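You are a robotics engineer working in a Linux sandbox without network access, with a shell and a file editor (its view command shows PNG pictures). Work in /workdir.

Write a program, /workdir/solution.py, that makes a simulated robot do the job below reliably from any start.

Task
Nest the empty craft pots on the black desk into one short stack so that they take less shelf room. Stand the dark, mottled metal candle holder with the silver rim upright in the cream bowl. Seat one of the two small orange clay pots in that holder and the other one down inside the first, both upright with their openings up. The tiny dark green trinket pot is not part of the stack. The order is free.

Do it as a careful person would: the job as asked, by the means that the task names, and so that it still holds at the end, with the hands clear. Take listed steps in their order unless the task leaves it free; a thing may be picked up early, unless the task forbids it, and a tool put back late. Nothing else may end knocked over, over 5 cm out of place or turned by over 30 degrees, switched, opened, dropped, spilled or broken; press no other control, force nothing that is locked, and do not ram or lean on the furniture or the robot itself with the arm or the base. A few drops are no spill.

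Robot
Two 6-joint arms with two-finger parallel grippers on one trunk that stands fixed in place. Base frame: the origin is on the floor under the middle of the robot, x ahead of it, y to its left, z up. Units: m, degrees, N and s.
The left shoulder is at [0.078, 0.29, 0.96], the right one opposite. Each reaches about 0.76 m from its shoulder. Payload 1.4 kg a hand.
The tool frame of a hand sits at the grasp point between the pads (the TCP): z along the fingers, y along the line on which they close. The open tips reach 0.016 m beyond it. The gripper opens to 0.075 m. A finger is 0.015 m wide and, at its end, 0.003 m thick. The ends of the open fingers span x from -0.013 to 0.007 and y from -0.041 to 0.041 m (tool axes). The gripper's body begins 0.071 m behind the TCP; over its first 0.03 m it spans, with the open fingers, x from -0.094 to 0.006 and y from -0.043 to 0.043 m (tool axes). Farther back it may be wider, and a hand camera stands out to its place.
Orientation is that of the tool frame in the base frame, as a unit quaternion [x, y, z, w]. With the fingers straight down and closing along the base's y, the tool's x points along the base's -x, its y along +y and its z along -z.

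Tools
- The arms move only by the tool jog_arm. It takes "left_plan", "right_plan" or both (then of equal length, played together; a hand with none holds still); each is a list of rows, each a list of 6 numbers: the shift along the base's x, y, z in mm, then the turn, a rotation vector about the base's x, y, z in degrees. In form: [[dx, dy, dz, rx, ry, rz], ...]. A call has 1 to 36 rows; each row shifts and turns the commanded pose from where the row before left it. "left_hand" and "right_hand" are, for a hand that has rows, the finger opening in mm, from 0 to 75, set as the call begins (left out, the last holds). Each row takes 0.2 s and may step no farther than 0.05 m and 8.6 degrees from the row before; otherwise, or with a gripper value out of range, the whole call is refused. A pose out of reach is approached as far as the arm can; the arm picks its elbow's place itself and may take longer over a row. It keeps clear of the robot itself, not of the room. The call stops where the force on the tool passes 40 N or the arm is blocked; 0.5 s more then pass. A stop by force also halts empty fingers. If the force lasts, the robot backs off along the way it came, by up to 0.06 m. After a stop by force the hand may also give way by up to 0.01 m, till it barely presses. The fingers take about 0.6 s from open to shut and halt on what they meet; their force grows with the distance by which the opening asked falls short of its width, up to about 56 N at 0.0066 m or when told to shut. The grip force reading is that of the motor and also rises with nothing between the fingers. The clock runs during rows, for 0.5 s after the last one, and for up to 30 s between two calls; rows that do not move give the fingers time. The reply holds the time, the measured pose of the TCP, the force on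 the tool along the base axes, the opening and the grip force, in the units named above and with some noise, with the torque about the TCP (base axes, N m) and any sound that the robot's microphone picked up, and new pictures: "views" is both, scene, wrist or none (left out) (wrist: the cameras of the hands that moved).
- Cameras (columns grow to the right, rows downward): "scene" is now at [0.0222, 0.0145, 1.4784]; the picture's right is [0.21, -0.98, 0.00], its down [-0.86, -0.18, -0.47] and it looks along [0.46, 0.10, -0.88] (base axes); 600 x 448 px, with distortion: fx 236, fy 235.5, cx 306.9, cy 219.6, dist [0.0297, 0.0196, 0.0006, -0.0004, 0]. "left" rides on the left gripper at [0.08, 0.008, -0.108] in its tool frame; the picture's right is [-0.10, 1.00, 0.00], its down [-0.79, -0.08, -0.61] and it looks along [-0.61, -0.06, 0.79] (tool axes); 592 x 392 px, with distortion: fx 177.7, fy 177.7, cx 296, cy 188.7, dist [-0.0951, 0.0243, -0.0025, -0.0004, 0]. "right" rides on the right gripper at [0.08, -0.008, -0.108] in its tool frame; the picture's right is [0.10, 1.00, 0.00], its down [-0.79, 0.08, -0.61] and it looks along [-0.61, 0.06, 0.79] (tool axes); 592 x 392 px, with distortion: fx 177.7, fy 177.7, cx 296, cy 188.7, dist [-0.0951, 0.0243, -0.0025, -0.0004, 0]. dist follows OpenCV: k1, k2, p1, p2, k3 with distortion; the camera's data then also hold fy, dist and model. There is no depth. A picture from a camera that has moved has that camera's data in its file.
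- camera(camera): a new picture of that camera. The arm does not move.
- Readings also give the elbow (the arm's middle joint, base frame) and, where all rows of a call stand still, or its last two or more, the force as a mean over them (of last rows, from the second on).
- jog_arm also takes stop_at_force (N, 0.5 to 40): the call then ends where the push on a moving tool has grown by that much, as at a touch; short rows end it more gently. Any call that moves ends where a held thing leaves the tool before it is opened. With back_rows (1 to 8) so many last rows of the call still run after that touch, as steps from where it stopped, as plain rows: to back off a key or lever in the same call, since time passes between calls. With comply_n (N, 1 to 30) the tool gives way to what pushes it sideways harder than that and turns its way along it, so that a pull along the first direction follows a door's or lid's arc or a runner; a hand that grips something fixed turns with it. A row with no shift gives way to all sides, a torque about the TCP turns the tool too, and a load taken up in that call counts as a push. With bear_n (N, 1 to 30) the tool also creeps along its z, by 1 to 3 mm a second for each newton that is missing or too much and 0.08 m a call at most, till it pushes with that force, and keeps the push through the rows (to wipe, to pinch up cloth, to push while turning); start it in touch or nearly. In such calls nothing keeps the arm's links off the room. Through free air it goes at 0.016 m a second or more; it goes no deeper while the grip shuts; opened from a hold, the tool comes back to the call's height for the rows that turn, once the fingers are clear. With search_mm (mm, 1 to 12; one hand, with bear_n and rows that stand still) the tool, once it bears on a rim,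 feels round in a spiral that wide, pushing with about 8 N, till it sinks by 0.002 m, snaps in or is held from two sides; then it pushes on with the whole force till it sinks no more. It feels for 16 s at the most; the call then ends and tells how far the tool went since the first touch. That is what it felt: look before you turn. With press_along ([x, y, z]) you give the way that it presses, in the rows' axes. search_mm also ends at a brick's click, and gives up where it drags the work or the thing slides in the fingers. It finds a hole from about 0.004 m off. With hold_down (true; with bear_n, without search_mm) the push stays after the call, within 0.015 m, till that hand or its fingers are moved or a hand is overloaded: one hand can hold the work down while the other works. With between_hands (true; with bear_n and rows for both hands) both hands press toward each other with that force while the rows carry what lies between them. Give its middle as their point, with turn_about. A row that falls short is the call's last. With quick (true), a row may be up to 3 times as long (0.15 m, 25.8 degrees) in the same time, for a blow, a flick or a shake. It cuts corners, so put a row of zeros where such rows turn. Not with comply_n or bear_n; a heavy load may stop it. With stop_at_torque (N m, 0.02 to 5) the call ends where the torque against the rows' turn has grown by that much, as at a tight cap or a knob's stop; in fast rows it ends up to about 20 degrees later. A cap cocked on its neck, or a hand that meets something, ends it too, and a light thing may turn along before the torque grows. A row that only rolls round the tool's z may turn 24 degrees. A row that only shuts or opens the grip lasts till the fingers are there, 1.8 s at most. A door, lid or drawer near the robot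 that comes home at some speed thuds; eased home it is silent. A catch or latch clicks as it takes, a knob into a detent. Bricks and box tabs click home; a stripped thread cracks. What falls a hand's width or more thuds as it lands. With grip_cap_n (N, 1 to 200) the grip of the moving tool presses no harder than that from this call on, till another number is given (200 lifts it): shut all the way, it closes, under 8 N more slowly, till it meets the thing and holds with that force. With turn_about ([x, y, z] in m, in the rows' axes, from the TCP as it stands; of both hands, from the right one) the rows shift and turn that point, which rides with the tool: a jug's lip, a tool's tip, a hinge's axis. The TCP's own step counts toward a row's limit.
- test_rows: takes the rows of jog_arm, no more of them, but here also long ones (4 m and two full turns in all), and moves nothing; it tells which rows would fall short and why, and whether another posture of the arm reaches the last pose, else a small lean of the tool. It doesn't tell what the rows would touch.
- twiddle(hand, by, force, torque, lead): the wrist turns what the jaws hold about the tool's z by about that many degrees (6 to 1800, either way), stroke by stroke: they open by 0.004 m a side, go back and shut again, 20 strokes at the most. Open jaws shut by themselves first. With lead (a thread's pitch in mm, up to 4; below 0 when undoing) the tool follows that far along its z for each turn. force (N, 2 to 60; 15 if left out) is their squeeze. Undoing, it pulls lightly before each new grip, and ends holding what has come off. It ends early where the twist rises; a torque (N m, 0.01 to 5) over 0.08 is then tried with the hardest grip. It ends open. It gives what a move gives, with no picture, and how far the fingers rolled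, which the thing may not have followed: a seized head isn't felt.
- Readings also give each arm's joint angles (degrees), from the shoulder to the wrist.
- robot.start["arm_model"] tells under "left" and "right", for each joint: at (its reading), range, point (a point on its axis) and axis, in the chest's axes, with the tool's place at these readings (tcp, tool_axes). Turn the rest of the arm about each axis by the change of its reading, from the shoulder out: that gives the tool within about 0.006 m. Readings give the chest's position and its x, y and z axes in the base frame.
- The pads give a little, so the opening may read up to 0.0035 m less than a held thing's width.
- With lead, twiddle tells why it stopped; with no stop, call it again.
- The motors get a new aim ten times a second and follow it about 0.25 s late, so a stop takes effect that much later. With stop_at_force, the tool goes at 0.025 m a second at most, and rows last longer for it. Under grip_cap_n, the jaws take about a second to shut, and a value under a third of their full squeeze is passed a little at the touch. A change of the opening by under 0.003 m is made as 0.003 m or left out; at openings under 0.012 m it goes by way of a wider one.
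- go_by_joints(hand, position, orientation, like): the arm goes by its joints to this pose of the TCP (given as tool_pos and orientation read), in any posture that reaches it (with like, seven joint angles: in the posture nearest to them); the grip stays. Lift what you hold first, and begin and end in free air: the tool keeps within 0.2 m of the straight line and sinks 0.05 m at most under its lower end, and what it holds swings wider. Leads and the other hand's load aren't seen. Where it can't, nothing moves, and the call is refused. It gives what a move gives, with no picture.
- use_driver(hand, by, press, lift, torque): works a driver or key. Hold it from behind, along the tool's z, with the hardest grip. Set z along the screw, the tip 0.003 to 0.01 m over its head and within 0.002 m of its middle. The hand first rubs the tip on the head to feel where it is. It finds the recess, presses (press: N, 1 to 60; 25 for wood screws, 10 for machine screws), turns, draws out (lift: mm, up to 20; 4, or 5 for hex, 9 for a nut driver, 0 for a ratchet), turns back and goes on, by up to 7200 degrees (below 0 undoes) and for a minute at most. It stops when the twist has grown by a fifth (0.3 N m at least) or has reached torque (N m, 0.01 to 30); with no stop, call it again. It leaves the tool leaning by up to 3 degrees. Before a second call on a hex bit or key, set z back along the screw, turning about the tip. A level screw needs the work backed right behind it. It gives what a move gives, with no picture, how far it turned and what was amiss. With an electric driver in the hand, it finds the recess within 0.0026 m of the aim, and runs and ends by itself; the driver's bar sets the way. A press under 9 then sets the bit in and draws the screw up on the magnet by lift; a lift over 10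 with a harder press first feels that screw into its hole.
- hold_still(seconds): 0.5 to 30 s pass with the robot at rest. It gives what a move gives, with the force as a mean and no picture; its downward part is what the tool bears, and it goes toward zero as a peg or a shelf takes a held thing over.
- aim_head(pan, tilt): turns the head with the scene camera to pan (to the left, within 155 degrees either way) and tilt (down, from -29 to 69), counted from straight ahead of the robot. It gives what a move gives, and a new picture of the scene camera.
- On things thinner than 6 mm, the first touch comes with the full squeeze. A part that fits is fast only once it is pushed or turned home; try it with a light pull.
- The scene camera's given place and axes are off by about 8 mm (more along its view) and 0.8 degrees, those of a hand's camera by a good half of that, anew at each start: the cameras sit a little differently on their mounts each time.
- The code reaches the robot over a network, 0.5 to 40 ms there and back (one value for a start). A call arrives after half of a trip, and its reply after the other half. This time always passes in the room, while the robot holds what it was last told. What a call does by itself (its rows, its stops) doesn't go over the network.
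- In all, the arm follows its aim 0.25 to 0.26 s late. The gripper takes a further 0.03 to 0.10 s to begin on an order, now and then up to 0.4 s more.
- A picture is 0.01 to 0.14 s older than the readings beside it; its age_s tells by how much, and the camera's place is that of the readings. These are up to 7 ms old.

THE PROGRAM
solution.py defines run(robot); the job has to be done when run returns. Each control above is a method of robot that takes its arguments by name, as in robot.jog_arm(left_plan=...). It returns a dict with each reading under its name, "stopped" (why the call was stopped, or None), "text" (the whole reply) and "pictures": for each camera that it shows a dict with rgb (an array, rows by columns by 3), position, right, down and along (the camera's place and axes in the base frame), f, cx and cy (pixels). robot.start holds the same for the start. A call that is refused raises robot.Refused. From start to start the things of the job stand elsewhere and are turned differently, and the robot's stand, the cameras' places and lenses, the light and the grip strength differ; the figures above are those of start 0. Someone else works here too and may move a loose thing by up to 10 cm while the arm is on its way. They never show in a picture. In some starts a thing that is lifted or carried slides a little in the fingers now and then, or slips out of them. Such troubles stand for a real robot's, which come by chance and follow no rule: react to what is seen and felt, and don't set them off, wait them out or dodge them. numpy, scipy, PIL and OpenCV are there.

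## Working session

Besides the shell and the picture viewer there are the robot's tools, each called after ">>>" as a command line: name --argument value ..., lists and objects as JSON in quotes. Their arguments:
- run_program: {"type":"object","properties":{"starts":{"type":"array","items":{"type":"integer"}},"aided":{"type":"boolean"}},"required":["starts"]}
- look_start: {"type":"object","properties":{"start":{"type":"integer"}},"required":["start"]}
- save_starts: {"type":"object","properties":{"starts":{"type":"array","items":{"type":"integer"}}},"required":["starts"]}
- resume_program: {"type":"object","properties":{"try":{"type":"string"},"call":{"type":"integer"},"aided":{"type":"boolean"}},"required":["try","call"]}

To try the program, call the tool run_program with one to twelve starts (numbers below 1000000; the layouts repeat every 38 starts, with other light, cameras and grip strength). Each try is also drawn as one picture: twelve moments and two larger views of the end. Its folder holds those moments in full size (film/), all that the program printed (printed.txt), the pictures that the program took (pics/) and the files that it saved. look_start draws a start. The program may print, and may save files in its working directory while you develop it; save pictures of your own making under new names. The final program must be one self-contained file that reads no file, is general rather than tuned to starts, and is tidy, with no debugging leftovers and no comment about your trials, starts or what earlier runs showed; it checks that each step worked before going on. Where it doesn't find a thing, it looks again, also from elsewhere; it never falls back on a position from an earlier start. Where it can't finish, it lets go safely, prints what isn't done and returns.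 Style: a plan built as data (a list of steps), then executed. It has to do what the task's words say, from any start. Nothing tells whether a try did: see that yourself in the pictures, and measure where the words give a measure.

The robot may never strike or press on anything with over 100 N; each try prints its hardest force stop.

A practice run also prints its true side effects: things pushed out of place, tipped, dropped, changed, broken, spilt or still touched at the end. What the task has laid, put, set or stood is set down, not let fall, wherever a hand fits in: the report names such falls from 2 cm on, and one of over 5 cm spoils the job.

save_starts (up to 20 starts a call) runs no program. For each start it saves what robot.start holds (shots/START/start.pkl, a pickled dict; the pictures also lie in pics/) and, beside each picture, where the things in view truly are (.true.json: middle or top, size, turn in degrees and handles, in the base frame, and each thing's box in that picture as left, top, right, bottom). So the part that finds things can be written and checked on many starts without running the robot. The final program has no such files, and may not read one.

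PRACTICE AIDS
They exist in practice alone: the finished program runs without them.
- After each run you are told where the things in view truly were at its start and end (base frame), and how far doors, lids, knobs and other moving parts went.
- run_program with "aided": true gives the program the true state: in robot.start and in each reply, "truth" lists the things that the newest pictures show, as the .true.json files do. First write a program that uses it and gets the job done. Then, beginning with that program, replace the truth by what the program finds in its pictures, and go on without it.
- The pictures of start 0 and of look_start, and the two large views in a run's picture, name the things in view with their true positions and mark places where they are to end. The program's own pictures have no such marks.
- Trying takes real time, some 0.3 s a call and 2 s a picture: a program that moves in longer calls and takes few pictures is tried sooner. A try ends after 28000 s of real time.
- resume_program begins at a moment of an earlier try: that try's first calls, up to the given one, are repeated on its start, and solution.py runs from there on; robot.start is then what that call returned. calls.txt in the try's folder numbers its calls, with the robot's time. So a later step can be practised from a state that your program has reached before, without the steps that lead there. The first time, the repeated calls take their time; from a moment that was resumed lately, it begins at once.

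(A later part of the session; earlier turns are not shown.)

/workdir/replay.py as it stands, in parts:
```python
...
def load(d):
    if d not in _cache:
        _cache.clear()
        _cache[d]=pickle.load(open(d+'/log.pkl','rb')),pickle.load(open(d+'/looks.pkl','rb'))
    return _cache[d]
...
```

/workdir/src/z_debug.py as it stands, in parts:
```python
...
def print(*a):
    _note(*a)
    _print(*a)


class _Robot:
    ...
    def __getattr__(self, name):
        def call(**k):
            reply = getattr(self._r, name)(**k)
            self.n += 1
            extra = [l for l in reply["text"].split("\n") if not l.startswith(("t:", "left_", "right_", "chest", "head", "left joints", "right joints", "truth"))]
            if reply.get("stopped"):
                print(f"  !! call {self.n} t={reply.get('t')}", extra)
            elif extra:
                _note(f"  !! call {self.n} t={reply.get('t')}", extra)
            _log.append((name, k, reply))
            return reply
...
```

```bash
cd /workdir && grep -H -n -E "^empty|!!" runs/010_start*/notes.txt | cut -c1-330
```

```text
runs/010_start0/notes.txt:19:  !! call 67 t=107.8 ['stopped in row 11 (left hand): the held thing left the tool; the commanded pose is now the measured one']
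runs/010_start0/notes.txt:40:empty 0.0 0.0
runs/010_start1/notes.txt:44:empty 0.0 0.0
runs/010_start10/notes.txt:40:  !! call 166 t=239.3 ['left hand out of reach, approached as far as the arm can: row 1 (row 1: the arm is stretched; short by 0.011 m and 2.0 degrees)']
runs/010_start10/notes.txt:44:empty 0.0 0.0
runs/010_start11/notes.txt:43:empty 0.0 0.0
runs/010_start12/notes.txt:12:empty 0.0 0.0
runs/010_start2/notes.txt:34:empty 0.0 0.0
runs/010_start3/notes.txt:7:  !! call 18 t=37.5 ['right hand out of reach, approached as far as the arm can: row 1 (row 1: the arm is stretched; short by 0.012 m and 2.0 degrees)']
runs/010_start3/notes.txt:8:  !! call 21 t=40.2 ['right hand out of reach, approached as far as the arm can: row 1 (row 1: the arm is stretched; short by 0.012 m and 1.0 degrees)']
runs/010_start3/notes.txt:12:  !! call 35 t=56.5 ['right hand out of reach, approached as far as the arm can: row 2 (row 2: the arm is stretched; short by 0.007 m and 1.0 degrees)']
runs/010_start3/notes.txt:13:  !! call 37 t=58.1 ['right hand out of reach, approached as far as the arm can: row 1 (row 1: the arm is stretched; short by 0.012 m and 1.0 degrees)']
runs/010_start3/notes.txt:14:  !! call 39 t=59.8 ['right hand out of reach, approached as far as the arm can: row 1 (row 1: the arm is stretched; short by 0.004 m and 0.0 degrees)']
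runs/010_start3/notes.txt:15:  !! call 41 t=61.8 ['right hand out of reach, approached as far as the arm can: row 1 (row 1: the arm is stretched; short by 0.006 m and 1.0 degrees)']
runs/010_start3/notes.txt:17:  !! call 46 t=67.9 ['stops so far: 1', 'stopped in row 2 (right hand): the arm was blocked (hand on something outside); the commanded pose is now the measured one']
runs/010_start3/notes.txt:19:  !! call 47 t=69.8 ['stops so far: 1']
runs/010_start3/notes.txt:20:  !! call 48 t=70.8 ['stops so far: 1']
runs/010_start3/notes.txt:21:  !! call 49 t=71.7 ['stops so far: 1']
runs/010_start3/notes.txt:22:  !! call 50 t=77.2 ['stops so far: 1']
runs/010_start3/notes.txt:23:  !! call 51 t=78.3 ['stops so far: 1']
runs/010_start3/notes.txt:27:  !! call 52 t=86.1 ['stops so far: 1']
runs/010_start3/notes.txt:28:  !! call 53 t=86.8 ['stops so far: 1']
runs/010_start3/notes.txt:30:  !! call 54 t=88.7 ['right hand out of reach, approached as far as the arm can: row 5 (row 5: the arm is stretched; short by 0.007 m and 0.0 degrees)', 'stops so far: 1']
runs/010_start3/notes.txt:31:  !! call 55 t=89.5 ['right hand out of reach, approached as far as the arm can: row 1 (row 1: the arm is stretched; short by 0.008 m and 0.0 degrees)', 'stops so far: 1']
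runs/010_start3/notes.txt:32:  !! call 56 t=90.4 ['stops so far: 1']
runs/010_start3/notes.txt:33:  !! call 57 t=91.1 ['right hand out of reach, approached as far as the arm can: row 1 (row 1: the arm is stretched; short by 0.013 m and 1.0 degrees)', 'stops so far: 1']
runs/010_start3/notes.txt:34:  !! call 58 t=91.9 ['right hand out of reach, approached as far as the arm can: row 1 (row 1: the arm is stretched; short by 0.01 m and 1.0 degrees)', 'stops so far: 1']
runs/010_start3/notes.txt:35:  !! call 59 t=92.6 ['right hand out of reach, approached as far as the arm can: row 1 (row 1: the arm is stretched; short by 0.011 m and 1.0 degrees)', 'stops so far: 1']
runs/010_start3/notes.txt:36:  !! call 60 t=93.5 ['right hand out of reach, approached as far as the arm can: row 1 (row 1: the arm is stretched; short by 0.011 m and 0.0 degrees)', 'stops so far: 1']
runs/010_start3/notes.txt:37:  !! call 61 t=94.3 ['stops so far: 1']
runs/010_start3/notes.txt:39:  !! call 62 t=95.2 ['right hand out of reach, approached as far as the arm can: row 1 (row 1: the arm is stretched; short by 0.007 m and 0.0 degrees)', 'stops so far: 1']
runs/010_start3/notes.txt:40:  !! call 63 t=96.2 ['stops so far: 1']
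runs/010_start3/notes.txt:41:  !! call 64 t=96.9 ['right hand out of reach, approached as far as the arm can: row 1 (row 1: the arm is stretched; short by 0.013 m and 1.0 degrees)', 'stops so far: 1']
runs/010_start3/notes.txt:42:  !! call 65 t=97.6 ['right hand out of reach, approached as far as the arm can: row 1 (row 1: the arm is stretched; short by 0.007 m and 0.0 degrees)', 'stops so far: 1']
runs/010_start3/notes.txt:43:  !! call 66 t=98.4 ['right hand out of reach, approached as far as the arm can: row 1 (row 1: the arm is stretched; short by 0.009 m and 0.0 degrees)', 'stops so far: 1']
runs/010_start3/notes.txt:44:  !! call 67 t=99.1 ['right hand out of reach, approached as far as the arm can: row 1 (row 1: the arm is stretched; short by 0.01 m and 0.0 degrees)', 'stops so far: 1']
runs/010_start3/notes.txt:45:  !! call 68 t=99.8 ['right hand out of reach, approached as far as the arm can: row 1 (row 1: the arm is stretched; short by 0.009 m and 0.0 degrees)', 'stops so far: 1']
runs/010_start3/notes.txt:46:  !! call 69 t=101.0 ['right hand out of reach, approached as far as the arm can: row 3 (row 3: the arm is stretched; short by 0.01 m and 0.0 degrees)', 'stops so far: 1']
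runs/010_start3/notes.txt:47:  !! call 70 t=101.7 ['right hand out of reach, approached as far as the arm can: row 1 (row 1: the arm is stretched; short by 0.008 m and 0.0 degrees)', 'stops so far: 1']
runs/010_start3/notes.txt:48:  !! call 71 t=102.5 ['right hand out of reach, approached as far as the arm can: row 1 (row 1: the arm is stretched; short by 0.008 m and 0.0 degrees)', 'stops so far: 1']
runs/010_start3/notes.txt:49:  !! call 72 t=103.2 ['stops so far: 1']
runs/010_start3/notes.txt:51:  !! call 73 t=104.9 ['right hand out of reach, approached as far as the arm can: row 5 (row 5: the arm is stretched; short by 0.011 m and 0.0 degrees)', 'stops so far: 1']
runs/010_start3/notes.txt:52:  !! call 74 t=105.8 ['stops so far: 1']
runs/010_start3/notes.txt:53:  !! call 75 t=106.8 ['stops so far: 1']
runs/010_start3/notes.txt:54:  !! call 76 t=107.5 ['right hand out of reach, approached as far as the arm can: row 1 (row 1: the arm is stretched; short by 0.008 m and 1.0 degrees)', 'stops so far: 1']
runs/010_start3/notes.txt:55:  !! call 77 t=108.5 ['stops so far: 1']
runs/010_start3/notes.txt:56:  !! call 78 t=109.4 ['stops so far: 1']
runs/010_start3/notes.txt:57:  !! call 79 t=110.3 ['stops so far: 1']
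runs/010_start3/notes.txt:58:  !! call 80 t=111.3 ['stops so far: 1']
runs/010_start3/notes.txt:59:  !! call 81 t=112.2 ['stops so far: 1']
runs/010_start3/notes.txt:60:  !! call 82 t=113.2 ['stops so far: 1']
runs/010_start3/notes.txt:61:  !! call 83 t=114.1 ['stops so far: 1']
runs/010_start3/notes.txt:62:  !! call 84 t=114.8 ['stops so far: 1']
runs/010_start3/notes.txt:64:  !! call 85 t=116.2 ['right hand out of reach, approached as far as the arm can: row 3 (row 3: the arm is stretched; short by 0.009 m and 0.0 degrees)', 'stops so far: 1']
runs/010_start3/notes.txt:65:  !! call 86 t=117.1 ['stops so far: 1']
runs/010_start3/notes.txt:66:  !! call 87 t=117.8 ['right hand out of reach, approached as far as the arm can: row 1 (row 1: the arm is stretched; short by 0.008 m and 1.0 degrees)', 'stops so far: 1']
runs/010_start3/notes.txt:67:  !! call 88 t=118.8 ['stops so far: 1']
runs/010_start3/notes.txt:68:  !! call 89 t=119.5 ['right hand out of reach, approached as far as the arm can: row 1 (row 1: the arm is stretched; short by 0.013 m and 1.0 degrees)', 'stops so far: 1']
runs/010_start3/notes.txt:69:  !! call 90 t=120.5 ['stops so far: 1']
runs/010_start3/notes.txt:70:  !! call 91 t=121.4 ['stops so far: 1']
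runs/010_start3/notes.txt:71:  !! call 92 t=122.7 ['stops so far: 1']
runs/010_start3/notes.txt:72:  !! call 93 t=123.7 ['stops so far: 1']
runs/010_start3/notes.txt:73:  !! call 94 t=124.4 ['right hand out of reach, approached as far as the arm can: row 1 (row 1: the arm is stretched; short by 0.011 m and 2.0 degrees)', 'stops so far: 1']
runs/010_start3/notes.txt:74:  !! call 95 t=125.2 ['stops so far: 1']
runs/010_start3/notes.txt:76:  !! call 96 t=127.5 ['stops so far: 1']
runs/010_start3/notes.txt:77:  !! call 97 t=128.4 ['stops so far: 1']
runs/010_start3/notes.txt:78:  !! call 98 t=129.3 ['stops so far: 1']
runs/010_start3/notes.txt:79:  !! call 99 t=130.3 ['stops so far: 1']
runs/010_start3/notes.txt:80:  !! call 100 t=131.4 ['right hand out of reach, approached as far as the arm can: row 3 (row 3: the arm is stretched; short by 0.011 m and 2.0 degrees)', 'stops so far: 1']
runs/010_start3/notes.txt:81:  !! call 101 t=132.2 ['right hand out of reach, approached as far as the arm can: row 1 (row 1: the arm is stretched; short by 0.01 m and 0.0 degrees)', 'stops so far: 1']
runs/010_start3/notes.txt:82:  !! call 102 t=133.0 ['right hand out of reach, approached as far as the arm can: row 1 (row 1: the arm is stretched; short by 0.012 m and 0.0 degrees)', 'stops so far: 1']
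runs/010_start3/notes.txt:83:  !! call 103 t=133.7 ['right hand out of reach, approached as far as the arm can: row 1 (row 1: the arm is stretched; short by 0.009 m and 1.0 degrees)', 'stops so far: 1']
runs/010_start3/notes.txt:84:  !! call 104 t=134.5 ['right hand out of reach, approached as far as the arm can: row 1 (row 1: the arm is stretched; short by 0.01 m and 1.0 degrees)', 'stops so far: 1']
runs/010_start3/notes.txt:85:  !! call 105 t=135.2 ['right hand out of reach, approached as far as the arm can: row 1 (row 1: the arm is stretched; short by 0.01 m and 1.0 degrees)', 'stops so far: 1']
runs/010_start3/notes.txt:86:  !! call 106 t=135.9 ['right hand out of reach, approached as far as the arm can: row 1 (row 1: the arm is stretched; short by 0.01 m and 1.0 degrees)', 'stops so far: 1']
runs/010_start3/notes.txt:87:  !! call 107 t=136.7 ['stops so far: 1']
runs/010_start3/notes.txt:89:  !! call 108 t=137.8 ['right hand out of reach, approached as far as the arm can: row 2 (row 2: the arm is stretched; short by 0.007 m and 0.0 degrees)', 'stops so far: 1']
runs/010_start3/notes.txt:90:  !! call 109 t=138.5 ['right hand out of reach, approached as far as the arm can: row 1 (row 1: the arm is stretched; short by 0.008 m and 0.0 degrees)', 'stops so far: 1']
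runs/010_start3/notes.txt:91:  !! call 110 t=139.3 ['right hand out of reach, approached as far as the arm can: row 1 (row 1: the arm is stretched; short by 0.012 m and 1.0 degrees)', 'stops so far: 1']
runs/010_start3/notes.txt:92:  !! call 111 t=140.0 ['right hand out of reach, approached as far as the arm can: row 1 (row 1: the arm is stretched; short by 0.009 m and 1.0 degrees)', 'stops so far: 1']
runs/010_start3/notes.txt:93:  !! call 112 t=140.9 ['right hand out of reach, approached as far as the arm can: row 1 (row 1: the arm is stretched; short by 0.011 m and 1.0 degrees)', 'stops so far: 1']
runs/010_start3/notes.txt:94:  !! call 113 t=141.7 ['right hand out of reach, approached as far as the arm can: row 1 (row 1: the arm is stretched; short by 0.011 m and 1.0 degrees)', 'stops so far: 1']
runs/010_start3/notes.txt:95:  !! call 114 t=142.4 ['right hand out of reach, approached as far as the arm can: row 1 (row 1: the arm is stretched; short by 0.011 m and 1.0 degrees)', 'stops so far: 1']
runs/010_start3/notes.txt:96:  !! call 115 t=143.6 ['right hand out of reach, approached as far as the arm can: row 3 (row 3: the arm is stretched; short by 0.009 m and 1.0 degrees)', 'stops so far: 1']
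runs/010_start3/notes.txt:97:  !! call 116 t=144.3 ['right hand out of reach, approached as far as the arm can: row 1 (row 1: the arm is stretched; short by 0.009 m and 1.0 degrees)', 'stops so far: 1']
runs/010_start3/notes.txt:98:  !! call 117 t=145.0 ['right hand out of reach, approached as far as the arm can: row 1 (row 1: the arm is stretched; short by 0.008 m and 0.0 degrees)', 'stops so far: 1']
runs/010_start3/notes.txt:99:  !! call 118 t=145.8 ['stops so far: 1']
runs/010_start3/notes.txt:101:  !! call 119 t=146.7 ['stops so far: 1']
runs/010_start3/notes.txt:103:  !! call 120 t=148.7 ['right hand out of reach, approached as far as the arm can: row 6 (row 6: the arm is stretched; short by 0.008 m and 0.0 degrees)', 'stops so far: 1']
runs/010_start3/notes.txt:104:  !! call 121 t=149.6 ['stops so far: 1']
runs/010_start3/notes.txt:105:  !! call 122 t=150.4 ['right hand out of reach, approached as far as the arm can: row 1 (row 1: the arm is stretched; short by 0.013 m and 1.0 degrees)', 'stops so far: 1']
runs/010_start3/notes.txt:106:  !! call 123 t=151.1 ['right hand out of reach, approached as far as the arm can: row 1 (row 1: the arm is stretched; short by 0.009 m and 1.0 degrees)', 'stops so far: 1']
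runs/010_start3/notes.txt:108:  !! call 124 t=152.2 ['right hand out of reach, approached as far as the arm can: row 3 (row 3: the arm is stretched; short by 0.012 m and 0.0 degrees)', 'stops so far: 1']
runs/010_start3/notes.txt:109:  !! call 125 t=153.2 ['stops so far: 1']
runs/010_start3/notes.txt:110:  !! call 126 t=153.9 ['right hand out of reach, approached as far as the arm can: row 1 (row 1: the arm is stretched; short by 0.013 m and 1.0 degrees)', 'stops so far: 1']
runs/010_start3/notes.txt:111:  !! call 127 t=154.7 ['right hand out of reach, approached as far as the arm can: row 1 (row 1: the arm is stretched; short by 0.009 m and 1.0 degrees)', 'stops so far: 1']
runs/010_start3/notes.txt:112:  !! call 128 t=160.0 ['stops so far: 1']
runs/010_start3/notes.txt:113:  !! call 129 t=161.0 ['stops so far: 1']
runs/010_start3/notes.txt:117:  !! call 130 t=168.5 ['stops so far: 1']
runs/010_start3/notes.txt:118:  !! call 131 t=169.2 ['stops so far: 1']
runs/010_start3/notes.txt:120:  !! call 132 t=171.9 ['stops so far: 1']
runs/010_start3/notes.txt:121:  !! call 133 t=172.8 ['stops so far: 1']
runs/010_start3/notes.txt:122:  !! call 134 t=173.8 ['stops so far: 1']
runs/010_start3/notes.txt:123:  !! call 135 t=174.7 ['stops so far: 1']
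runs/010_start3/notes.txt:124:  !! call 136 t=175.6 ['stops so far: 1']
runs/010_start3/notes.txt:125:  !! call 137 t=176.6 ['stops so far: 1']
runs/010_start3/notes.txt:126:  !! call 138 t=177.5 ['stops so far: 1']
runs/010_start3/notes.txt:127:  !! call 139 t=178.3 ['stops so far: 1']
runs/010_start3/notes.txt:129:  !! call 140 t=179.8 ['stops so far: 1']
runs/010_start3/notes.txt:130:  !! call 141 t=180.7 ['stops so far: 1']
runs/010_start3/notes.txt:131:  !! call 142 t=181.7 ['stops so far: 1']
runs/010_start3/notes.txt:132:  !! call 143 t=183.0 ['stops so far: 1']
runs/010_start3/notes.txt:133:  !! call 144 t=183.9 ['stops so far: 1']
runs/010_start3/notes.txt:134:  !! call 145 t=184.9 ['stops so far: 1']
runs/010_start3/notes.txt:135:  !! call 146 t=185.6 ['stops so far: 1']
runs/010_start3/notes.txt:137:  !! call 147 t=186.7 ['stops so far: 1']
runs/010_start3/notes.txt:138:  !! call 148 t=188.3 ['stops so far: 1']
runs/010_start3/notes.txt:139:  !! call 149 t=189.4 ['stops so far: 1']
runs/010_start3/notes.txt:140:  !! call 150 t=191.5 ['stops so far: 1']
< truncated lines 120-169 >
...uns/010_start3/notes.txt:202:  !! call 200 t=260.1 ['stops so far: 1']
runs/010_start3/notes.txt:203:  !! call 201 t=261.1 ['stops so far: 1']
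runs/010_start3/notes.txt:204:  !! call 202 t=262.0 ['stops so far: 1']
runs/010_start3/notes.txt:205:  !! call 203 t=264.1 ['stops so far: 1']
runs/010_start3/notes.txt:206:  !! call 204 t=265.1 ['stops so far: 1']
runs/010_start3/notes.txt:207:  !! call 205 t=266.0 ['stops so far: 1']
runs/010_start3/notes.txt:208:  !! call 206 t=267.1 ['stops so far: 1']
runs/010_start3/notes.txt:209:  !! call 207 t=267.9 ['stops so far: 1']
runs/010_start3/notes.txt:211:  !! call 208 t=269.6 ['stops so far: 1']
runs/010_start3/notes.txt:212:  !! call 209 t=272.8 ['stops so far: 1']
runs/010_start3/notes.txt:213:  !! call 210 t=273.7 ['stops so far: 1']
runs/010_start3/notes.txt:214:  !! call 211 t=274.4 ['stops so far: 1']
runs/010_start3/notes.txt:216:  !! call 212 t=275.9 ['stops so far: 1']
runs/010_start3/notes.txt:217:  !! call 213 t=281.2 ['stops so far: 1']
runs/010_start3/notes.txt:219:  !! call 214 t=285.9 ['stops so far: 1']
runs/010_start3/notes.txt:220:  !! call 215 t=286.7 ['stops so far: 1']
runs/010_start3/notes.txt:222:  !! call 216 t=289.2 ['stops so far: 1']
runs/010_start3/notes.txt:223:  !! call 217 t=290.2 ['stops so far: 1']
runs/010_start3/notes.txt:224:  !! call 218 t=291.1 ['stops so far: 1']
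runs/010_start3/notes.txt:225:  !! call 219 t=292.1 ['stops so far: 1']
runs/010_start3/notes.txt:226:  !! call 220 t=293.0 ['stops so far: 1']
runs/010_start3/notes.txt:227:  !! call 221 t=293.9 ['stops so far: 1']
runs/010_start3/notes.txt:228:  !! call 222 t=294.9 ['stops so far: 1']
runs/010_start3/notes.txt:229:  !! call 223 t=295.6 ['stops so far: 1']
runs/010_start3/notes.txt:231:  !! call 224 t=297.1 ['stops so far: 1']
runs/010_start3/notes.txt:232:  !! call 225 t=298.5 ['stops so far: 1']
runs/010_start3/notes.txt:233:  !! call 226 t=299.4 ['stops so far: 1']
runs/010_start3/notes.txt:234:  !! call 227 t=300.4 ['stops so far: 1']
runs/010_start3/notes.txt:235:  !! call 228 t=301.2 ['stops so far: 1']
runs/010_start3/notes.txt:237:  !! call 229 t=302.2 ['stops so far: 1']
runs/010_start3/notes.txt:238:  !! call 230 t=303.2 ['stops so far: 1']
runs/010_start3/notes.txt:239:  !! call 231 t=305.9 ['stops so far: 1']
runs/010_start3/notes.txt:240:  !! call 232 t=307.7 ['left hand out of reach, approached as far as the arm can: row 6 (row 6: the arm is stretched; short by 0.005 m and 0.0 degrees)', 'stops so far: 1']
runs/010_start3/notes.txt:241:  !! call 233 t=308.6 ['stops so far: 1']
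runs/010_start3/notes.txt:242:  !! call 234 t=309.3 ['left hand out of reach, approached as far as the arm can: row 1 (row 1: the arm is stretched; short by 0.011 m and 1.0 degrees)', 'stops so far: 1']
runs/010_start3/notes.txt:243:  !! call 235 t=310.1 ['left hand out of reach, approached as far as the arm can: row 1 (row 1: the arm is stretched; short by 0.008 m and 1.0 degrees)', 'stops so far: 1']
runs/010_start3/notes.txt:244:  !! call 236 t=310.8 ['stops so far: 1']
runs/010_start3/notes.txt:246:  !! call 237 t=315.0 ['stops so far: 1']
runs/010_start3/notes.txt:247:  !! call 238 t=315.7 ['stops so far: 1']
runs/010_start3/notes.txt:249:  !! call 239 t=316.9 ['stops so far: 1']
runs/010_start3/notes.txt:251:  !! call 240 t=319.6 ['stops so far: 1']
runs/010_start3/notes.txt:252:  !! call 241 t=320.5 ['stops so far: 1']
runs/010_start3/notes.txt:253:  !! call 242 t=321.5 ['stops so far: 1']
runs/010_start3/notes.txt:254:  !! call 243 t=322.4 ['stops so far: 1']
runs/010_start3/notes.txt:255:  !! call 244 t=323.1 ['stops so far: 1']
runs/010_start3/notes.txt:257:  !! call 245 t=324.4 ['stops so far: 1']
runs/010_start3/notes.txt:258:  !! call 246 t=325.3 ['stops so far: 1']
runs/010_start3/notes.txt:259:  !! call 247 t=326.2 ['stops so far: 1']
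runs/010_start3/notes.txt:260:  !! call 248 t=327.2 ['stops so far: 1']
runs/010_start3/notes.txt:261:  !! call 249 t=328.1 ['stops so far: 1']
runs/010_start3/notes.txt:262:  !! call 250 t=330.3 ['stops so far: 1']
runs/010_start3/notes.txt:263:  !! call 251 t=331.2 ['stops so far: 1']
runs/010_start3/notes.txt:264:  !! call 252 t=332.1 ['stops so far: 1']
runs/010_start3/notes.txt:265:  !! call 253 t=333.1 ['stops so far: 1']
runs/010_start3/notes.txt:266:  !! call 254 t=334.2 ['stops so far: 1']
runs/010_start3/notes.txt:267:  !! call 255 t=335.0 ['stops so far: 1']
runs/010_start3/notes.txt:269:  !! call 256 t=336.8 ['stops so far: 1']
runs/010_start3/notes.txt:270:  !! call 257 t=339.9 ['stops so far: 1']
runs/010_start3/notes.txt:271:  !! call 258 t=340.9 ['stops so far: 1']
runs/010_start3/notes.txt:272:  !! call 259 t=341.6 ['stops so far: 1']
runs/010_start3/notes.txt:275:  !! call 260 t=343.7 ['stops so far: 1']
runs/010_start3/notes.txt:276:  !! call 261 t=344.5 ['stops so far: 1']
runs/010_start3/notes.txt:278:  !! call 262 t=347.0 ['stops so far: 1']
runs/010_start3/notes.txt:279:  !! call 263 t=347.9 ['stops so far: 1']
runs/010_start3/notes.txt:280:  !! call 264 t=348.6 ['stops so far: 1']
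runs/010_start3/notes.txt:282:  !! call 265 t=350.2 ['stops so far: 1']
runs/010_start3/notes.txt:283:  !! call 266 t=351.1 ['stops so far: 1']
runs/010_start3/notes.txt:284:  !! call 267 t=352.2 ['stops so far: 1']
runs/010_start3/notes.txt:285:  !! call 268 t=353.1 ['stops so far: 1']
runs/010_start3/notes.txt:286:  !! call 269 t=354.5 ['stops so far: 1']
runs/010_start3/notes.txt:287:  !! call 270 t=355.4 ['stops so far: 1']
runs/010_start3/notes.txt:288:  !! call 271 t=356.1 ['stops so far: 1']
runs/010_start3/notes.txt:290:  !! call 272 t=357.2 ['stops so far: 1']
runs/010_start3/notes.txt:291:  !! call 273 t=358.2 ['stops so far: 1']
runs/010_start3/notes.txt:292:  !! call 274 t=360.3 ['stops so far: 1']
runs/010_start3/notes.txt:293:  !! call 275 t=362.9 ['stops so far: 1']
runs/010_start3/notes.txt:294:  !! call 276 t=363.8 ['stops so far: 1']
runs/010_start3/notes.txt:295:  !! call 277 t=364.7 ['stops so far: 1']
runs/010_start3/notes.txt:296:  !! call 278 t=365.7 ['stops so far: 1']
runs/010_start3/notes.txt:297:  !! call 279 t=366.4 ['stops so far: 1']
runs/010_start3/notes.txt:299:  !! call 280 t=370.3 ['stops so far: 1']
runs/010_start3/notes.txt:300:  !! call 281 t=371.1 ['stops so far: 1']
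runs/010_start3/notes.txt:302:  !! call 282 t=372.6 ['stops so far: 1']
runs/010_start3/notes.txt:303:  !! call 283 t=373.6 ['stops so far: 1']
runs/010_start3/notes.txt:304:  !! call 284 t=374.6 ['stops so far: 1']
runs/010_start3/notes.txt:305:  !! call 285 t=375.6 ['stops so far: 1']
runs/010_start3/notes.txt:306:  !! call 286 t=376.6 ['stops so far: 1']
runs/010_start3/notes.txt:307:  !! call 287 t=377.3 ['stops so far: 1']
runs/010_start3/notes.txt:309:  !! call 288 t=378.2 ['left hand out of reach, approached as far as the arm can: row 1 (row 1: the arm is stretched; short by 0.005 m and 1.0 degrees)', 'stops so far: 1']
runs/010_start3/notes.txt:310:  !! call 289 t=378.9 ['left hand out of reach, approached as far as the arm can: row 1 (row 1: the arm is stretched; short by 0.008 m and 1.0 degrees)', 'stops so far: 1']
runs/010_start3/notes.txt:311:  !! call 290 t=379.7 ['left hand out of reach, approached as far as the arm can: row 1 (row 1: the arm is stretched; short by 0.005 m and 0.0 degrees)', 'stops so far: 1']
runs/010_start3/notes.txt:312:  !! call 291 t=380.4 ['left hand out of reach, approached as far as the arm can: row 1 (row 1: the arm is stretched; short by 0.005 m and 0.0 degrees)', 'stops so far: 1']
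runs/010_start3/notes.txt:313:  !! call 292 t=381.2 ['left hand out of reach, approached as far as the arm can: row 1 (row 1: the arm is stretched; short by 0.009 m and 1.0 degrees)', 'stops so far: 1']
runs/010_start3/notes.txt:314:  !! call 293 t=382.1 ['stops so far: 1']
runs/010_start3/notes.txt:315:  !! call 294 t=382.8 ['left hand out of reach, approached as far as the arm can: row 1 (row 1: the arm is stretched; short by 0.014 m and 0.0 degrees)', 'stops so far: 1']
runs/010_start3/notes.txt:316:  !! call 295 t=383.8 ['left hand out of reach, approached as far as the arm can: row 2 (row 2: the arm is stretched; short by 0.007 m and 1.0 degrees)', 'stops so far: 1']
runs/010_start3/notes.txt:317:  !! call 296 t=386.5 ['stops so far: 1']
runs/010_start3/notes.txt:318:  !! call 297 t=387.4 ['stops so far: 1']
runs/010_start3/notes.txt:319:  !! call 298 t=388.6 ['stops so far: 1']
runs/010_start3/notes.txt:320:  !! call 299 t=389.3 ['stops so far: 1']
runs/010_start3/notes.txt:322:  !! call 300 t=391.1 ['stops so far: 1']
runs/010_start3/notes.txt:323:  !! call 301 t=392.8 ['left hand out of reach, approached as far as the arm can: row 6 (row 6: the arm is stretched; short by 0.008 m and 0.0 degrees)', 'stops so far: 1']
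runs/010_start3/notes.txt:324:  !! call 302 t=393.6 ['left hand out of reach, approached as far as the arm can: row 1 (row 1: the arm is stretched; short by 0.01 m and 2.0 degrees)', 'stops so far: 1']
runs/010_start3/notes.txt:325:  !! call 303 t=394.3 ['left hand out of reach, approached as far as the arm can: row 1 (row 1: the arm is stretched; short by 0.01 m and 1.0 degrees)', 'stops so far: 1']
runs/010_start3/notes.txt:326:  !! call 304 t=395.2 ['stops so far: 1']
runs/010_start3/notes.txt:327:  !! call 305 t=396.0 ['stops so far: 1']
runs/010_start3/notes.txt:329:  !! call 306 t=396.9 ['stops so far: 1']
runs/010_start3/notes.txt:332:  !! call 307 t=398.1 ['stops so far: 1']
runs/010_start3/notes.txt:333:  !! call 308 t=398.9 ['left hand out of reach, approached as far as the arm can: row 1 (row 1: the arm is stretched; short by 0.009 m and 3.0 degrees)', 'stops so far: 1']
runs/010_start3/notes.txt:334:  !! call 309 t=399.6 ['left hand out of reach, approached as far as the arm can: row 1 (row 1: the arm is stretched; short by 0.011 m and 1.0 degrees)', 'stops so far: 1']
runs/010_start3/notes.txt:335:  !! call 310 t=405.8 ['stops so far: 1']
runs/010_start3/notes.txt:336:  !! call 311 t=406.8 ['stops so far: 1']
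runs/010_start3/notes.txt:337:  !! call 312 t=408.4 ['stops so far: 1']
runs/010_start3/notes.txt:338:  !! call 313 t=410.2 ['stops so far: 1']
runs/010_start3/notes.txt:339:  !! call 314 t=411.7 ['stops so far: 1']
runs/010_start3/notes.txt:341:  !! call 315 t=413.2 ['stops so far: 1']
runs/010_start3/notes.txt:343:  !! call 316 t=415.5 ['stops so far: 1']
runs/010_start3/notes.txt:344:empty 0.0 0.0
runs/010_start4/notes.txt:9:  !! call 35 t=57.3 ['stopped in row 9 (right hand): the held thing left the tool; the commanded pose is now the measured one']
runs/010_start4/notes.txt:46:  !! call 168 t=253.7 ['left hand out of reach, approached as far as the arm can: row 3 (row 3: the arm is stretched; short by 0.006 m and 1.0 degrees)']
runs/010_start4/notes.txt:47:  !! call 169 t=254.5 ['left hand out of reach, approached as far as the arm can: row 1 (row 1: the arm is stretched; short by 0.006 m and 0.0 degrees)']
runs/010_start4/notes.txt:48:  !! call 171 t=256.1 ['left hand out of reach, approached as far as the arm can: row 1 (row 1: the arm is stretched; short by 0.013 m and 1.0 degrees)']
runs/010_start4/notes.txt:49:  !! call 173 t=257.7 ['left hand out of reach, approached as far as the arm can: row 1 (row 1: the arm is stretched; short by 0.014 m and 1.0 degrees)']
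runs/010_start4/notes.txt:51:  !! call 176 t=260.2 ['left hand out of reach, approached as far as the arm can: row 1 (row 1: the arm is stretched; short by 0.006 m and 2.0 degrees)']
runs/010_start4/notes.txt:52:  !! call 177 t=261.1 ['left hand out of reach, approached as far as the arm can: row 1 (row 1: the arm is stretched; short by 0.011 m and 2.0 degrees)']
runs/010_start4/notes.txt:53:  !! call 178 t=261.8 ['left hand out of reach, approached as far as the arm can: row 1 (row 1: the arm is stretched; short by 0.006 m and 1.0 degrees)']
runs/010_start4/notes.txt:54:  !! call 179 t=262.6 ['left hand out of reach, approached as far as the arm can: row 1 (row 1: the arm is stretched; short by 0.007 m and 1.0 degrees)']
runs/010_start4/notes.txt:55:  !! call 180 t=263.3 ['left hand out of reach, approached as far as the arm can: row 1 (row 1: the arm is stretched; short by 0.009 m and 1.0 degrees)']
runs/010_start4/notes.txt:56:  !! call 181 t=264.0 ['left hand out of reach, approached as far as the arm can: row 1 (row 1: the arm is stretched; short by 0.011 m and 2.0 degrees)']
runs/010_start4/notes.txt:57:  !! call 182 t=264.9 ['left hand out of reach, approached as far as the arm can: row 1 (row 1: the arm is stretched; short by 0.011 m and 2.0 degrees)']
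runs/010_start4/notes.txt:58:  !! call 183 t=266.4 ['left hand out of reach, approached as far as the arm can: row 4 (row 4: the arm is stretched; short by 0.006 m and 0.0 degrees)']
runs/010_start4/notes.txt:59:  !! call 184 t=267.7 ['left hand out of reach, approached as far as the arm can: row 4 (row 4: the arm is stretched; short by 0.007 m and 0.0 degrees)']
runs/010_start4/notes.txt:60:  !! call 185 t=268.6 ['left hand out of reach, approached as far as the arm can: row 2 (row 2: the arm is stretched; short by 0.006 m and 0.0 degrees)']
runs/010_start4/notes.txt:61:  !! call 186 t=269.3 ['left hand out of reach, approached as far as the arm can: row 1 (row 1: the arm is stretched; short by 0.003 m and 0.0 degrees)']
runs/010_start4/notes.txt:63:  !! call 189 t=273.0 ['left hand out of reach, approached as far as the arm can: row 5 (row 5: the arm is stretched; short by 0.009 m and 0.0 degrees)']
runs/010_start4/notes.txt:64:  !! call 191 t=274.6 ['left hand out of reach, approached as far as the arm can: row 1 (row 1: the arm is stretched; short by 0.013 m and 0.0 degrees)']
runs/010_start4/notes.txt:69:empty 0.0 0.0
runs/010_start5/notes.txt:42:  !! call 187 t=264.4 ['right hand out of reach, approached as far as the arm can: row 11 (row 11: the arm is stretched; short by 0.008 m and 0.0 degrees)']
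runs/010_start5/notes.txt:46:empty 0.0 0.0
runs/010_start7/notes.txt:36:  !! call 136 t=198.5 ['stopped in row 9 (right hand): the held thing left the tool; the commanded pose is now the measured one']
runs/010_start7/notes.txt:50:  !! call 177 t=263.0 ['right hand out of reach, approached as far as the arm can: row 10 (row 10: the arm is stretched; short by 0.008 m and 0.0 degrees)']
runs/010_start7/notes.txt:51:  !! call 178 t=263.7 ['right hand out of reach, approached as far as the arm can: row 1 (row 1: the arm is stretched; short by 0.009 m and 1.0 degrees)']
runs/010_start7/notes.txt:52:  !! call 179 t=264.4 ['right hand out of reach, approached as far as the arm can: row 1 (row 1: the arm is stretched; short by 0.008 m and 0.0 degrees)']
runs/010_start7/notes.txt:56:empty 0.0 0.0
runs/010_start8/notes.txt:37:  !! call 145 t=212.2 ['stopped in row 10 (left hand): the held thing left the tool; the commanded pose is now the measured one']
runs/010_start8/notes.txt:58:empty 0.0 0.0
runs/010_start9/notes.txt:34:empty 0.0 0.0
```

```bash
cd /workdir && sed -i 's/"left joints", "right joints", "truth"))\]/"left joints", "right joints", "truth", "stops so far"))]/' src/z_debug.py && cat > slip.py <<'E'
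import pickle,sys,glob,numpy as np
np.set_printoptions(precision=3,suppress=True,linewidth=200)
for f in sorted(glob.glob('runs/*/log.pkl')):
    try: start,log=pickle.load(open(f,'rb'))
    except Exception as e: continue
    for i,(n,k,r) in enumerate(log):
        if r.get('stopped') and 'left the tool' in r['stopped']:
            side='left' if 'left hand' in r['stopped'] else 'right'
            # find the grip call
            j=i
            while j>0 and log[j][1].get(side+'_hand')!=0: j-=1
            print(f,'call',i+1,'rows',len(k[side+'_plan']),r['stopped'][:20],'t since grip %.1f'%(r['t']-log[j][2]['t']))
            for m in range(j,i+1):
                q=log[m][2]
                print('    ',m+1,q['t'],np.array(q[side+'_tool_pos']),q[side+'_opening'],q[side+'_finger_force'],len(log[m][1].get(side+'_plan',[])))
            print('   ',[l for l in r['text'].split('\n') if 'sound' in l or 'thud' in l])
    del log
E
python3 slip.py | cut -c1-200
```

```text
runs/010_start0/log.pkl call 67 rows 20 stopped in row 11 (l t since grip 7.6
     63 100.2 [0.38  0.35  0.781] 0.0083 40.0 7
     64 102.8 [0.374 0.349 0.852] 0.0075 45.4 10
     65 103.7 [0.378 0.352 0.861] 0.0075 45.8 2
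     66 104.4 [0.378 0.352 0.861] 0.0075 45.5 1
     67 107.8 [0.434 0.214 0.868] 0.0 42.5 20
    []
runs/010_start4/log.pkl call 35 rows 9 stopped in row 9 (ri t since grip 2.6
     34 54.7 [ 0.724 -0.093  0.787] 0.0092 57.5 7
     35 57.3 [ 0.716 -0.095  0.833] 0.0 44.6 9
    []
runs/010_start7/log.pkl call 136 rows 9 stopped in row 9 (ri t since grip 2.0
     135 196.5 [ 0.516 -0.163  0.793] 0.0046 51.4 7
     136 198.5 [ 0.512 -0.164  0.854] 0.0 39.1 9
    []
runs/010_start8/log.pkl call 145 rows 14 stopped in row 10 (l t since grip 9.0
     139 203.2 [ 0.519 -0.128  0.806] 0.0025 54.1 7
     140 205.5 [ 0.508 -0.116  0.839] 0.0025 54.3 9
     141 206.4 [ 0.511 -0.119  0.85 ] 0.0025 54.3 2
     142 207.3 [ 0.514 -0.121  0.86 ] 0.0025 54.2 2
     143 208.2 [ 0.516 -0.123  0.871] 0.0025 53.7 2
     144 208.9 [ 0.516 -0.123  0.871] 0.0025 53.6 1
     145 212.2 [ 0.655 -0.039  0.909] 0.0 41.5 14
    []
```

```bash
cd /workdir && ls runs/010_start0 | grep -v look | head -20; cat runs/010_start0/printed.txt | head; ls runs/010_start0/*.txt; grep -v "!!" runs/010_start3/notes.txt | cut -c1-240 | head -40
```

```text
calls.txt
film
film.png
log.pkl
notes.txt
pics
printed.txt
solution.py
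plan 1s: holder>[42  6] r52; pot>holder l12; pot>pot r27; holder>bowl l12
  !! call 67 t=107.8 ['stopped in row 11 (left hand): the held thing left the tool; the commanded pose is now the measured one']
Setback: the left arm stopped: stopped in row 11 (left hand): the held thing left the tool; the commanded pose is now the measured one
plan 1s: pot>holder l12; pot>pot r17; holder>bowl l12
Setback: the pot is not where it was
plan 1s: pot>holder l12; pot>pot r17; holder>bowl l12
Setback: the pot is not where it was
plan 1s: pot>holder l12; pot>pot r17; holder>bowl l12
Setback: the pot is not where it was
end tilts [('holder', 0), ('g bowl', 0), ('ay pot', 0), ('ay pot', 82)]
runs/010_start0/calls.txt
runs/010_start0/notes.txt
runs/010_start0/printed.txt
calibrate left 0.94 [-1.8 -2.   4.2]
calibrate right 0.97 [-4.5  1.2 11.8]
map [('bowl', [665, 15, 740], None), ('holder', [805, -165, 740], None), ('pot', [590, -140, 740], None), ('pot', [620, 150, 740], None), ('trinket', [610, 275, 740], None), ('trinket', [950, -545, 740], None), ('trinket', [630, -305, 740],
plan 1s: holder>[44  0] r57N; pot>holder r22; pot>pot l32; holder>bowl l47
== holder to a handier place right [-47.   1.  47.]
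L00 c15 r z=0.901 o=60.0 miss=[ 0  1 -4] sh=[-12   9   9] tw=[-2.5  0.6 -0.8] | holder q0.99 [ 817 -174    0] 0d e[-3 12  0] 0d n1
L01 c23 r z=0.849 o=60.0 miss=[1 1 3] sh=[-9 11 25] tw=[-5.1  0.1 -2. ] | holder q0.85 [ 809 -176    0] 0d e[-11  10   0] 0d n1
L02 c30 r z=0.795 o=60.0 miss=[-5  0 -8] sh=[-9 11 25] tw=[-5.1  0.1 -2. ] | holder q0.00 [ 809 -176    0] 0d e[-10  11   0] 0d n0
L03 c31 r z=0.780 o=60.0 miss=[-5  0 -8] sh=[-12  10  10] tw=[-2.1  1.1 -3.4] | holder q0.77 [ 820 -177    0] 0d e[ 1 10  0] 0d n1
L04 c42 r z=0.836 o=60.0 miss=[0 0 0] sh=[-6 10  8] tw=[-2.4  1.5 -2.6] | holder q0.84 [ 803 -177    0] 0d e[-1 13  0] 0d n1
Setback: the right arm stopped: stopped in row 2 (right hand): the arm was blocked (hand on something outside); the commanded pose is now the measured one
map [('bowl', [665, 15, 740], None), ('holder', [790, -175, 740], None), ('pot', [590, -140, 740], None), ('pot', [620, 150, 740], None), ('trinket', [610, 275, 740], None), ('trinket', [950, -550, 740], None), ('trinket', [645, -315, 740],
plan 1s: holder>[44  0] r47N; pot>holder r22; pot>pot l32; holder>bowl l47
== holder to a handier place right [-41.  -1.  47.]
L05 c53 r z=0.900 o=60.0 miss=[  2   2 -13] sh=[-19  17   8] tw=[ 1.7  0.1 -1.1] | holder q0.99 [ 789 -172    0] 0d e[-13  18   0] 0d n2
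L06 c61 r z=0.831 o=60.0 miss=[0 0 0] sh=[-19  18   7] tw=[ 1.5  0.4 -0.7] | holder q0.94 [ 790 -174    0] 0d e[-12  16   0] 0d n2
L07 c72 r z=0.810 o=60.0 miss=[0 0 0] sh=[-18  18   7] tw=[ 1.7  0.  -0.7] | holder q0.92 [ 780 -176    0] 0d e[-22  14   0] 0d n1
L08 c84 r z=0.849 o=60.0 miss=[ -5   0 -14] sh=[-19  18   5] tw=[ 0.5  0.2 -0.9] | holder q0.93 [ 786 -174    0] 0d e[-16  16   0] 0d n1
L09 c95 r z=0.837 o=59.7 miss=[0 0 0] sh=[-20  18   8] tw=[ 0.2 -0.  -0.3] | holder q0.92 [ 796 -176    0] 0d e[-17  15  -1] 2d n1
L10 c107 r z=0.840 o=60.0 miss=[0 0 0] sh=[-21  16   8] tw=[ 0.8  0.4 -0.4] | holder q0.94 [ 798 -167    0] 0d e[-12  15   0] 0d n1
L11 c118 r z=0.807 o=60.0 miss=[ -5  -1 -12] sh=[-21  16   8] tw=[ 0.8  0.4 -0.4] | holder q0.00 [ 798 -167    0] 0d e[-12  15   0] 0d n0
L12 c119 r z=0.803 o=60.0 miss=[-3 -1 -8] sh=[-21  16   8] tw=[ 1.2  0.3 -0.3] | holder q0.99 [ 798 -164    0] 0d e[-12  18   0] 0d n1
Setback: the fingers do not get round the holder
map [('bowl', [665, 15, 740], None), ('holder', [795, -165, 740], None), ('pot', [590, -140, 740], None), ('pot', [620, 150, 740], None), ('trinket', [610, 275, 740], None), ('trinket', [950, -550, 740], None), ('trinket', [630, -305, 740],
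plan 1s: holder>[44  0] r57N; pot>holder r27; pot>pot l32; holder>bowl l47
== holder to a handier place right [-47.  -1.  47.]
L13 c131 r z=0.894 o=60.0 miss=[-2  0 -7] sh=[-22  17   8] tw=[ 2.   0.6 -0.6] | holder q1.00 [ 795 -165    0] 0d e[-15  17   0] 0d n2
L14 c139 r z=0.831 o=60.0 miss=[1 0 6] sh=[-22  17   8] tw=[ 1.5  0.3 -0.5] | holder q0.96 [ 796 -166    0] 0d e[-14  16   0] 0d n1
L15 c146 r z=0.788 o=60.0 miss=[-1  0  0] sh=[-22  17   9] tw=[ 1.8  0.2 -0.3] | holder q0.99 [ 797 -165    0] 0d e[-13  17   0] 0d n1
L16 c155 r z=0.806 o=2.1 miss=[0 1 4] sh=[-22  17   9] tw=[ 1.8  0.2 -0.3] | holder* q0.80 [ 828 -160   62] 58d e[-14  16   3] 56d n1
L17 c157 r z=0.900 o=2.1 miss=[ -9   1 -19] sh=[-20  18   8] tw=[1.2 0.7 0.3] | holder* q0.82 [454   0  92] 2d e[-17  14   6] 1d n2
L18 c162 r z=0.843 o=2.1 miss=[ 1 -1  1] sh=[-20  18   8] tw=[1.2 0.7 0.3] | holder* q0.77 [440   1  33] 1d e[-18  14   6] 1d n1
L19 c167 r z=0.816 o=2.1 miss=[-2 -3 -4] sh=[-20  18   8] tw=[1.2 0.7 0.3] | holder* q0.74 [443   4   6] 2d e[-17  14   6] 0d n1
L20 c171 r z=0.885 o=12.0 miss=[-1 -2 -1] sh=[-21  18   2] tw=[2.2 0.9 0.3] | holder q0.77 [441   1   0] 0d e[-18  11   0] 0d n1
== pot into the holder right [-5. 23. 49.]
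L21 c173 r z=0.894 o=20.1 miss=[ 1 -3 -1] sh=[-23  19   6] tw=[ 0.5 -1.7 -0. ] | pot q0.94 [ 586 -141    0] 0d e[-19  15   0] 0d n3
L22 c177 r z=0.839 o=20.1 miss=[ 0 -1  0] sh=[-22  17   6] tw=[ 0.4 -1.6  0.1] | pot q0.96 [ 586 -141    0] 0d e[-19  15   0] 0d n3
L23 c186 r z=0.785 o=20.1 miss=[2 0 3] sh=[-22  16   6] tw=[ 0.4 -1.6  0.1] | pot q1.00 [ 587 -141    0] 0d e[-18  15   0] 0d n2
L24 c193 r z=0.868 o=7.5 miss=[1 1 3] sh=[-22  17   5] tw=[ 0.5 -1.6  0.1] | pot* q0.98 [ 587 -136   78] 6d e[-20  16   1] 7d n3
L25 c195 r z=0.869 o=7.5 miss=[-1  1  0] sh=[-20  18   4] tw=[ 0.4 -1.5 -0.8] | holder q0.74 [441   3   0] 0d e[-18  13   0] 0d | pot* q0.93 [442  -2  81] 2d e[-19  12   1] 3d n3
```

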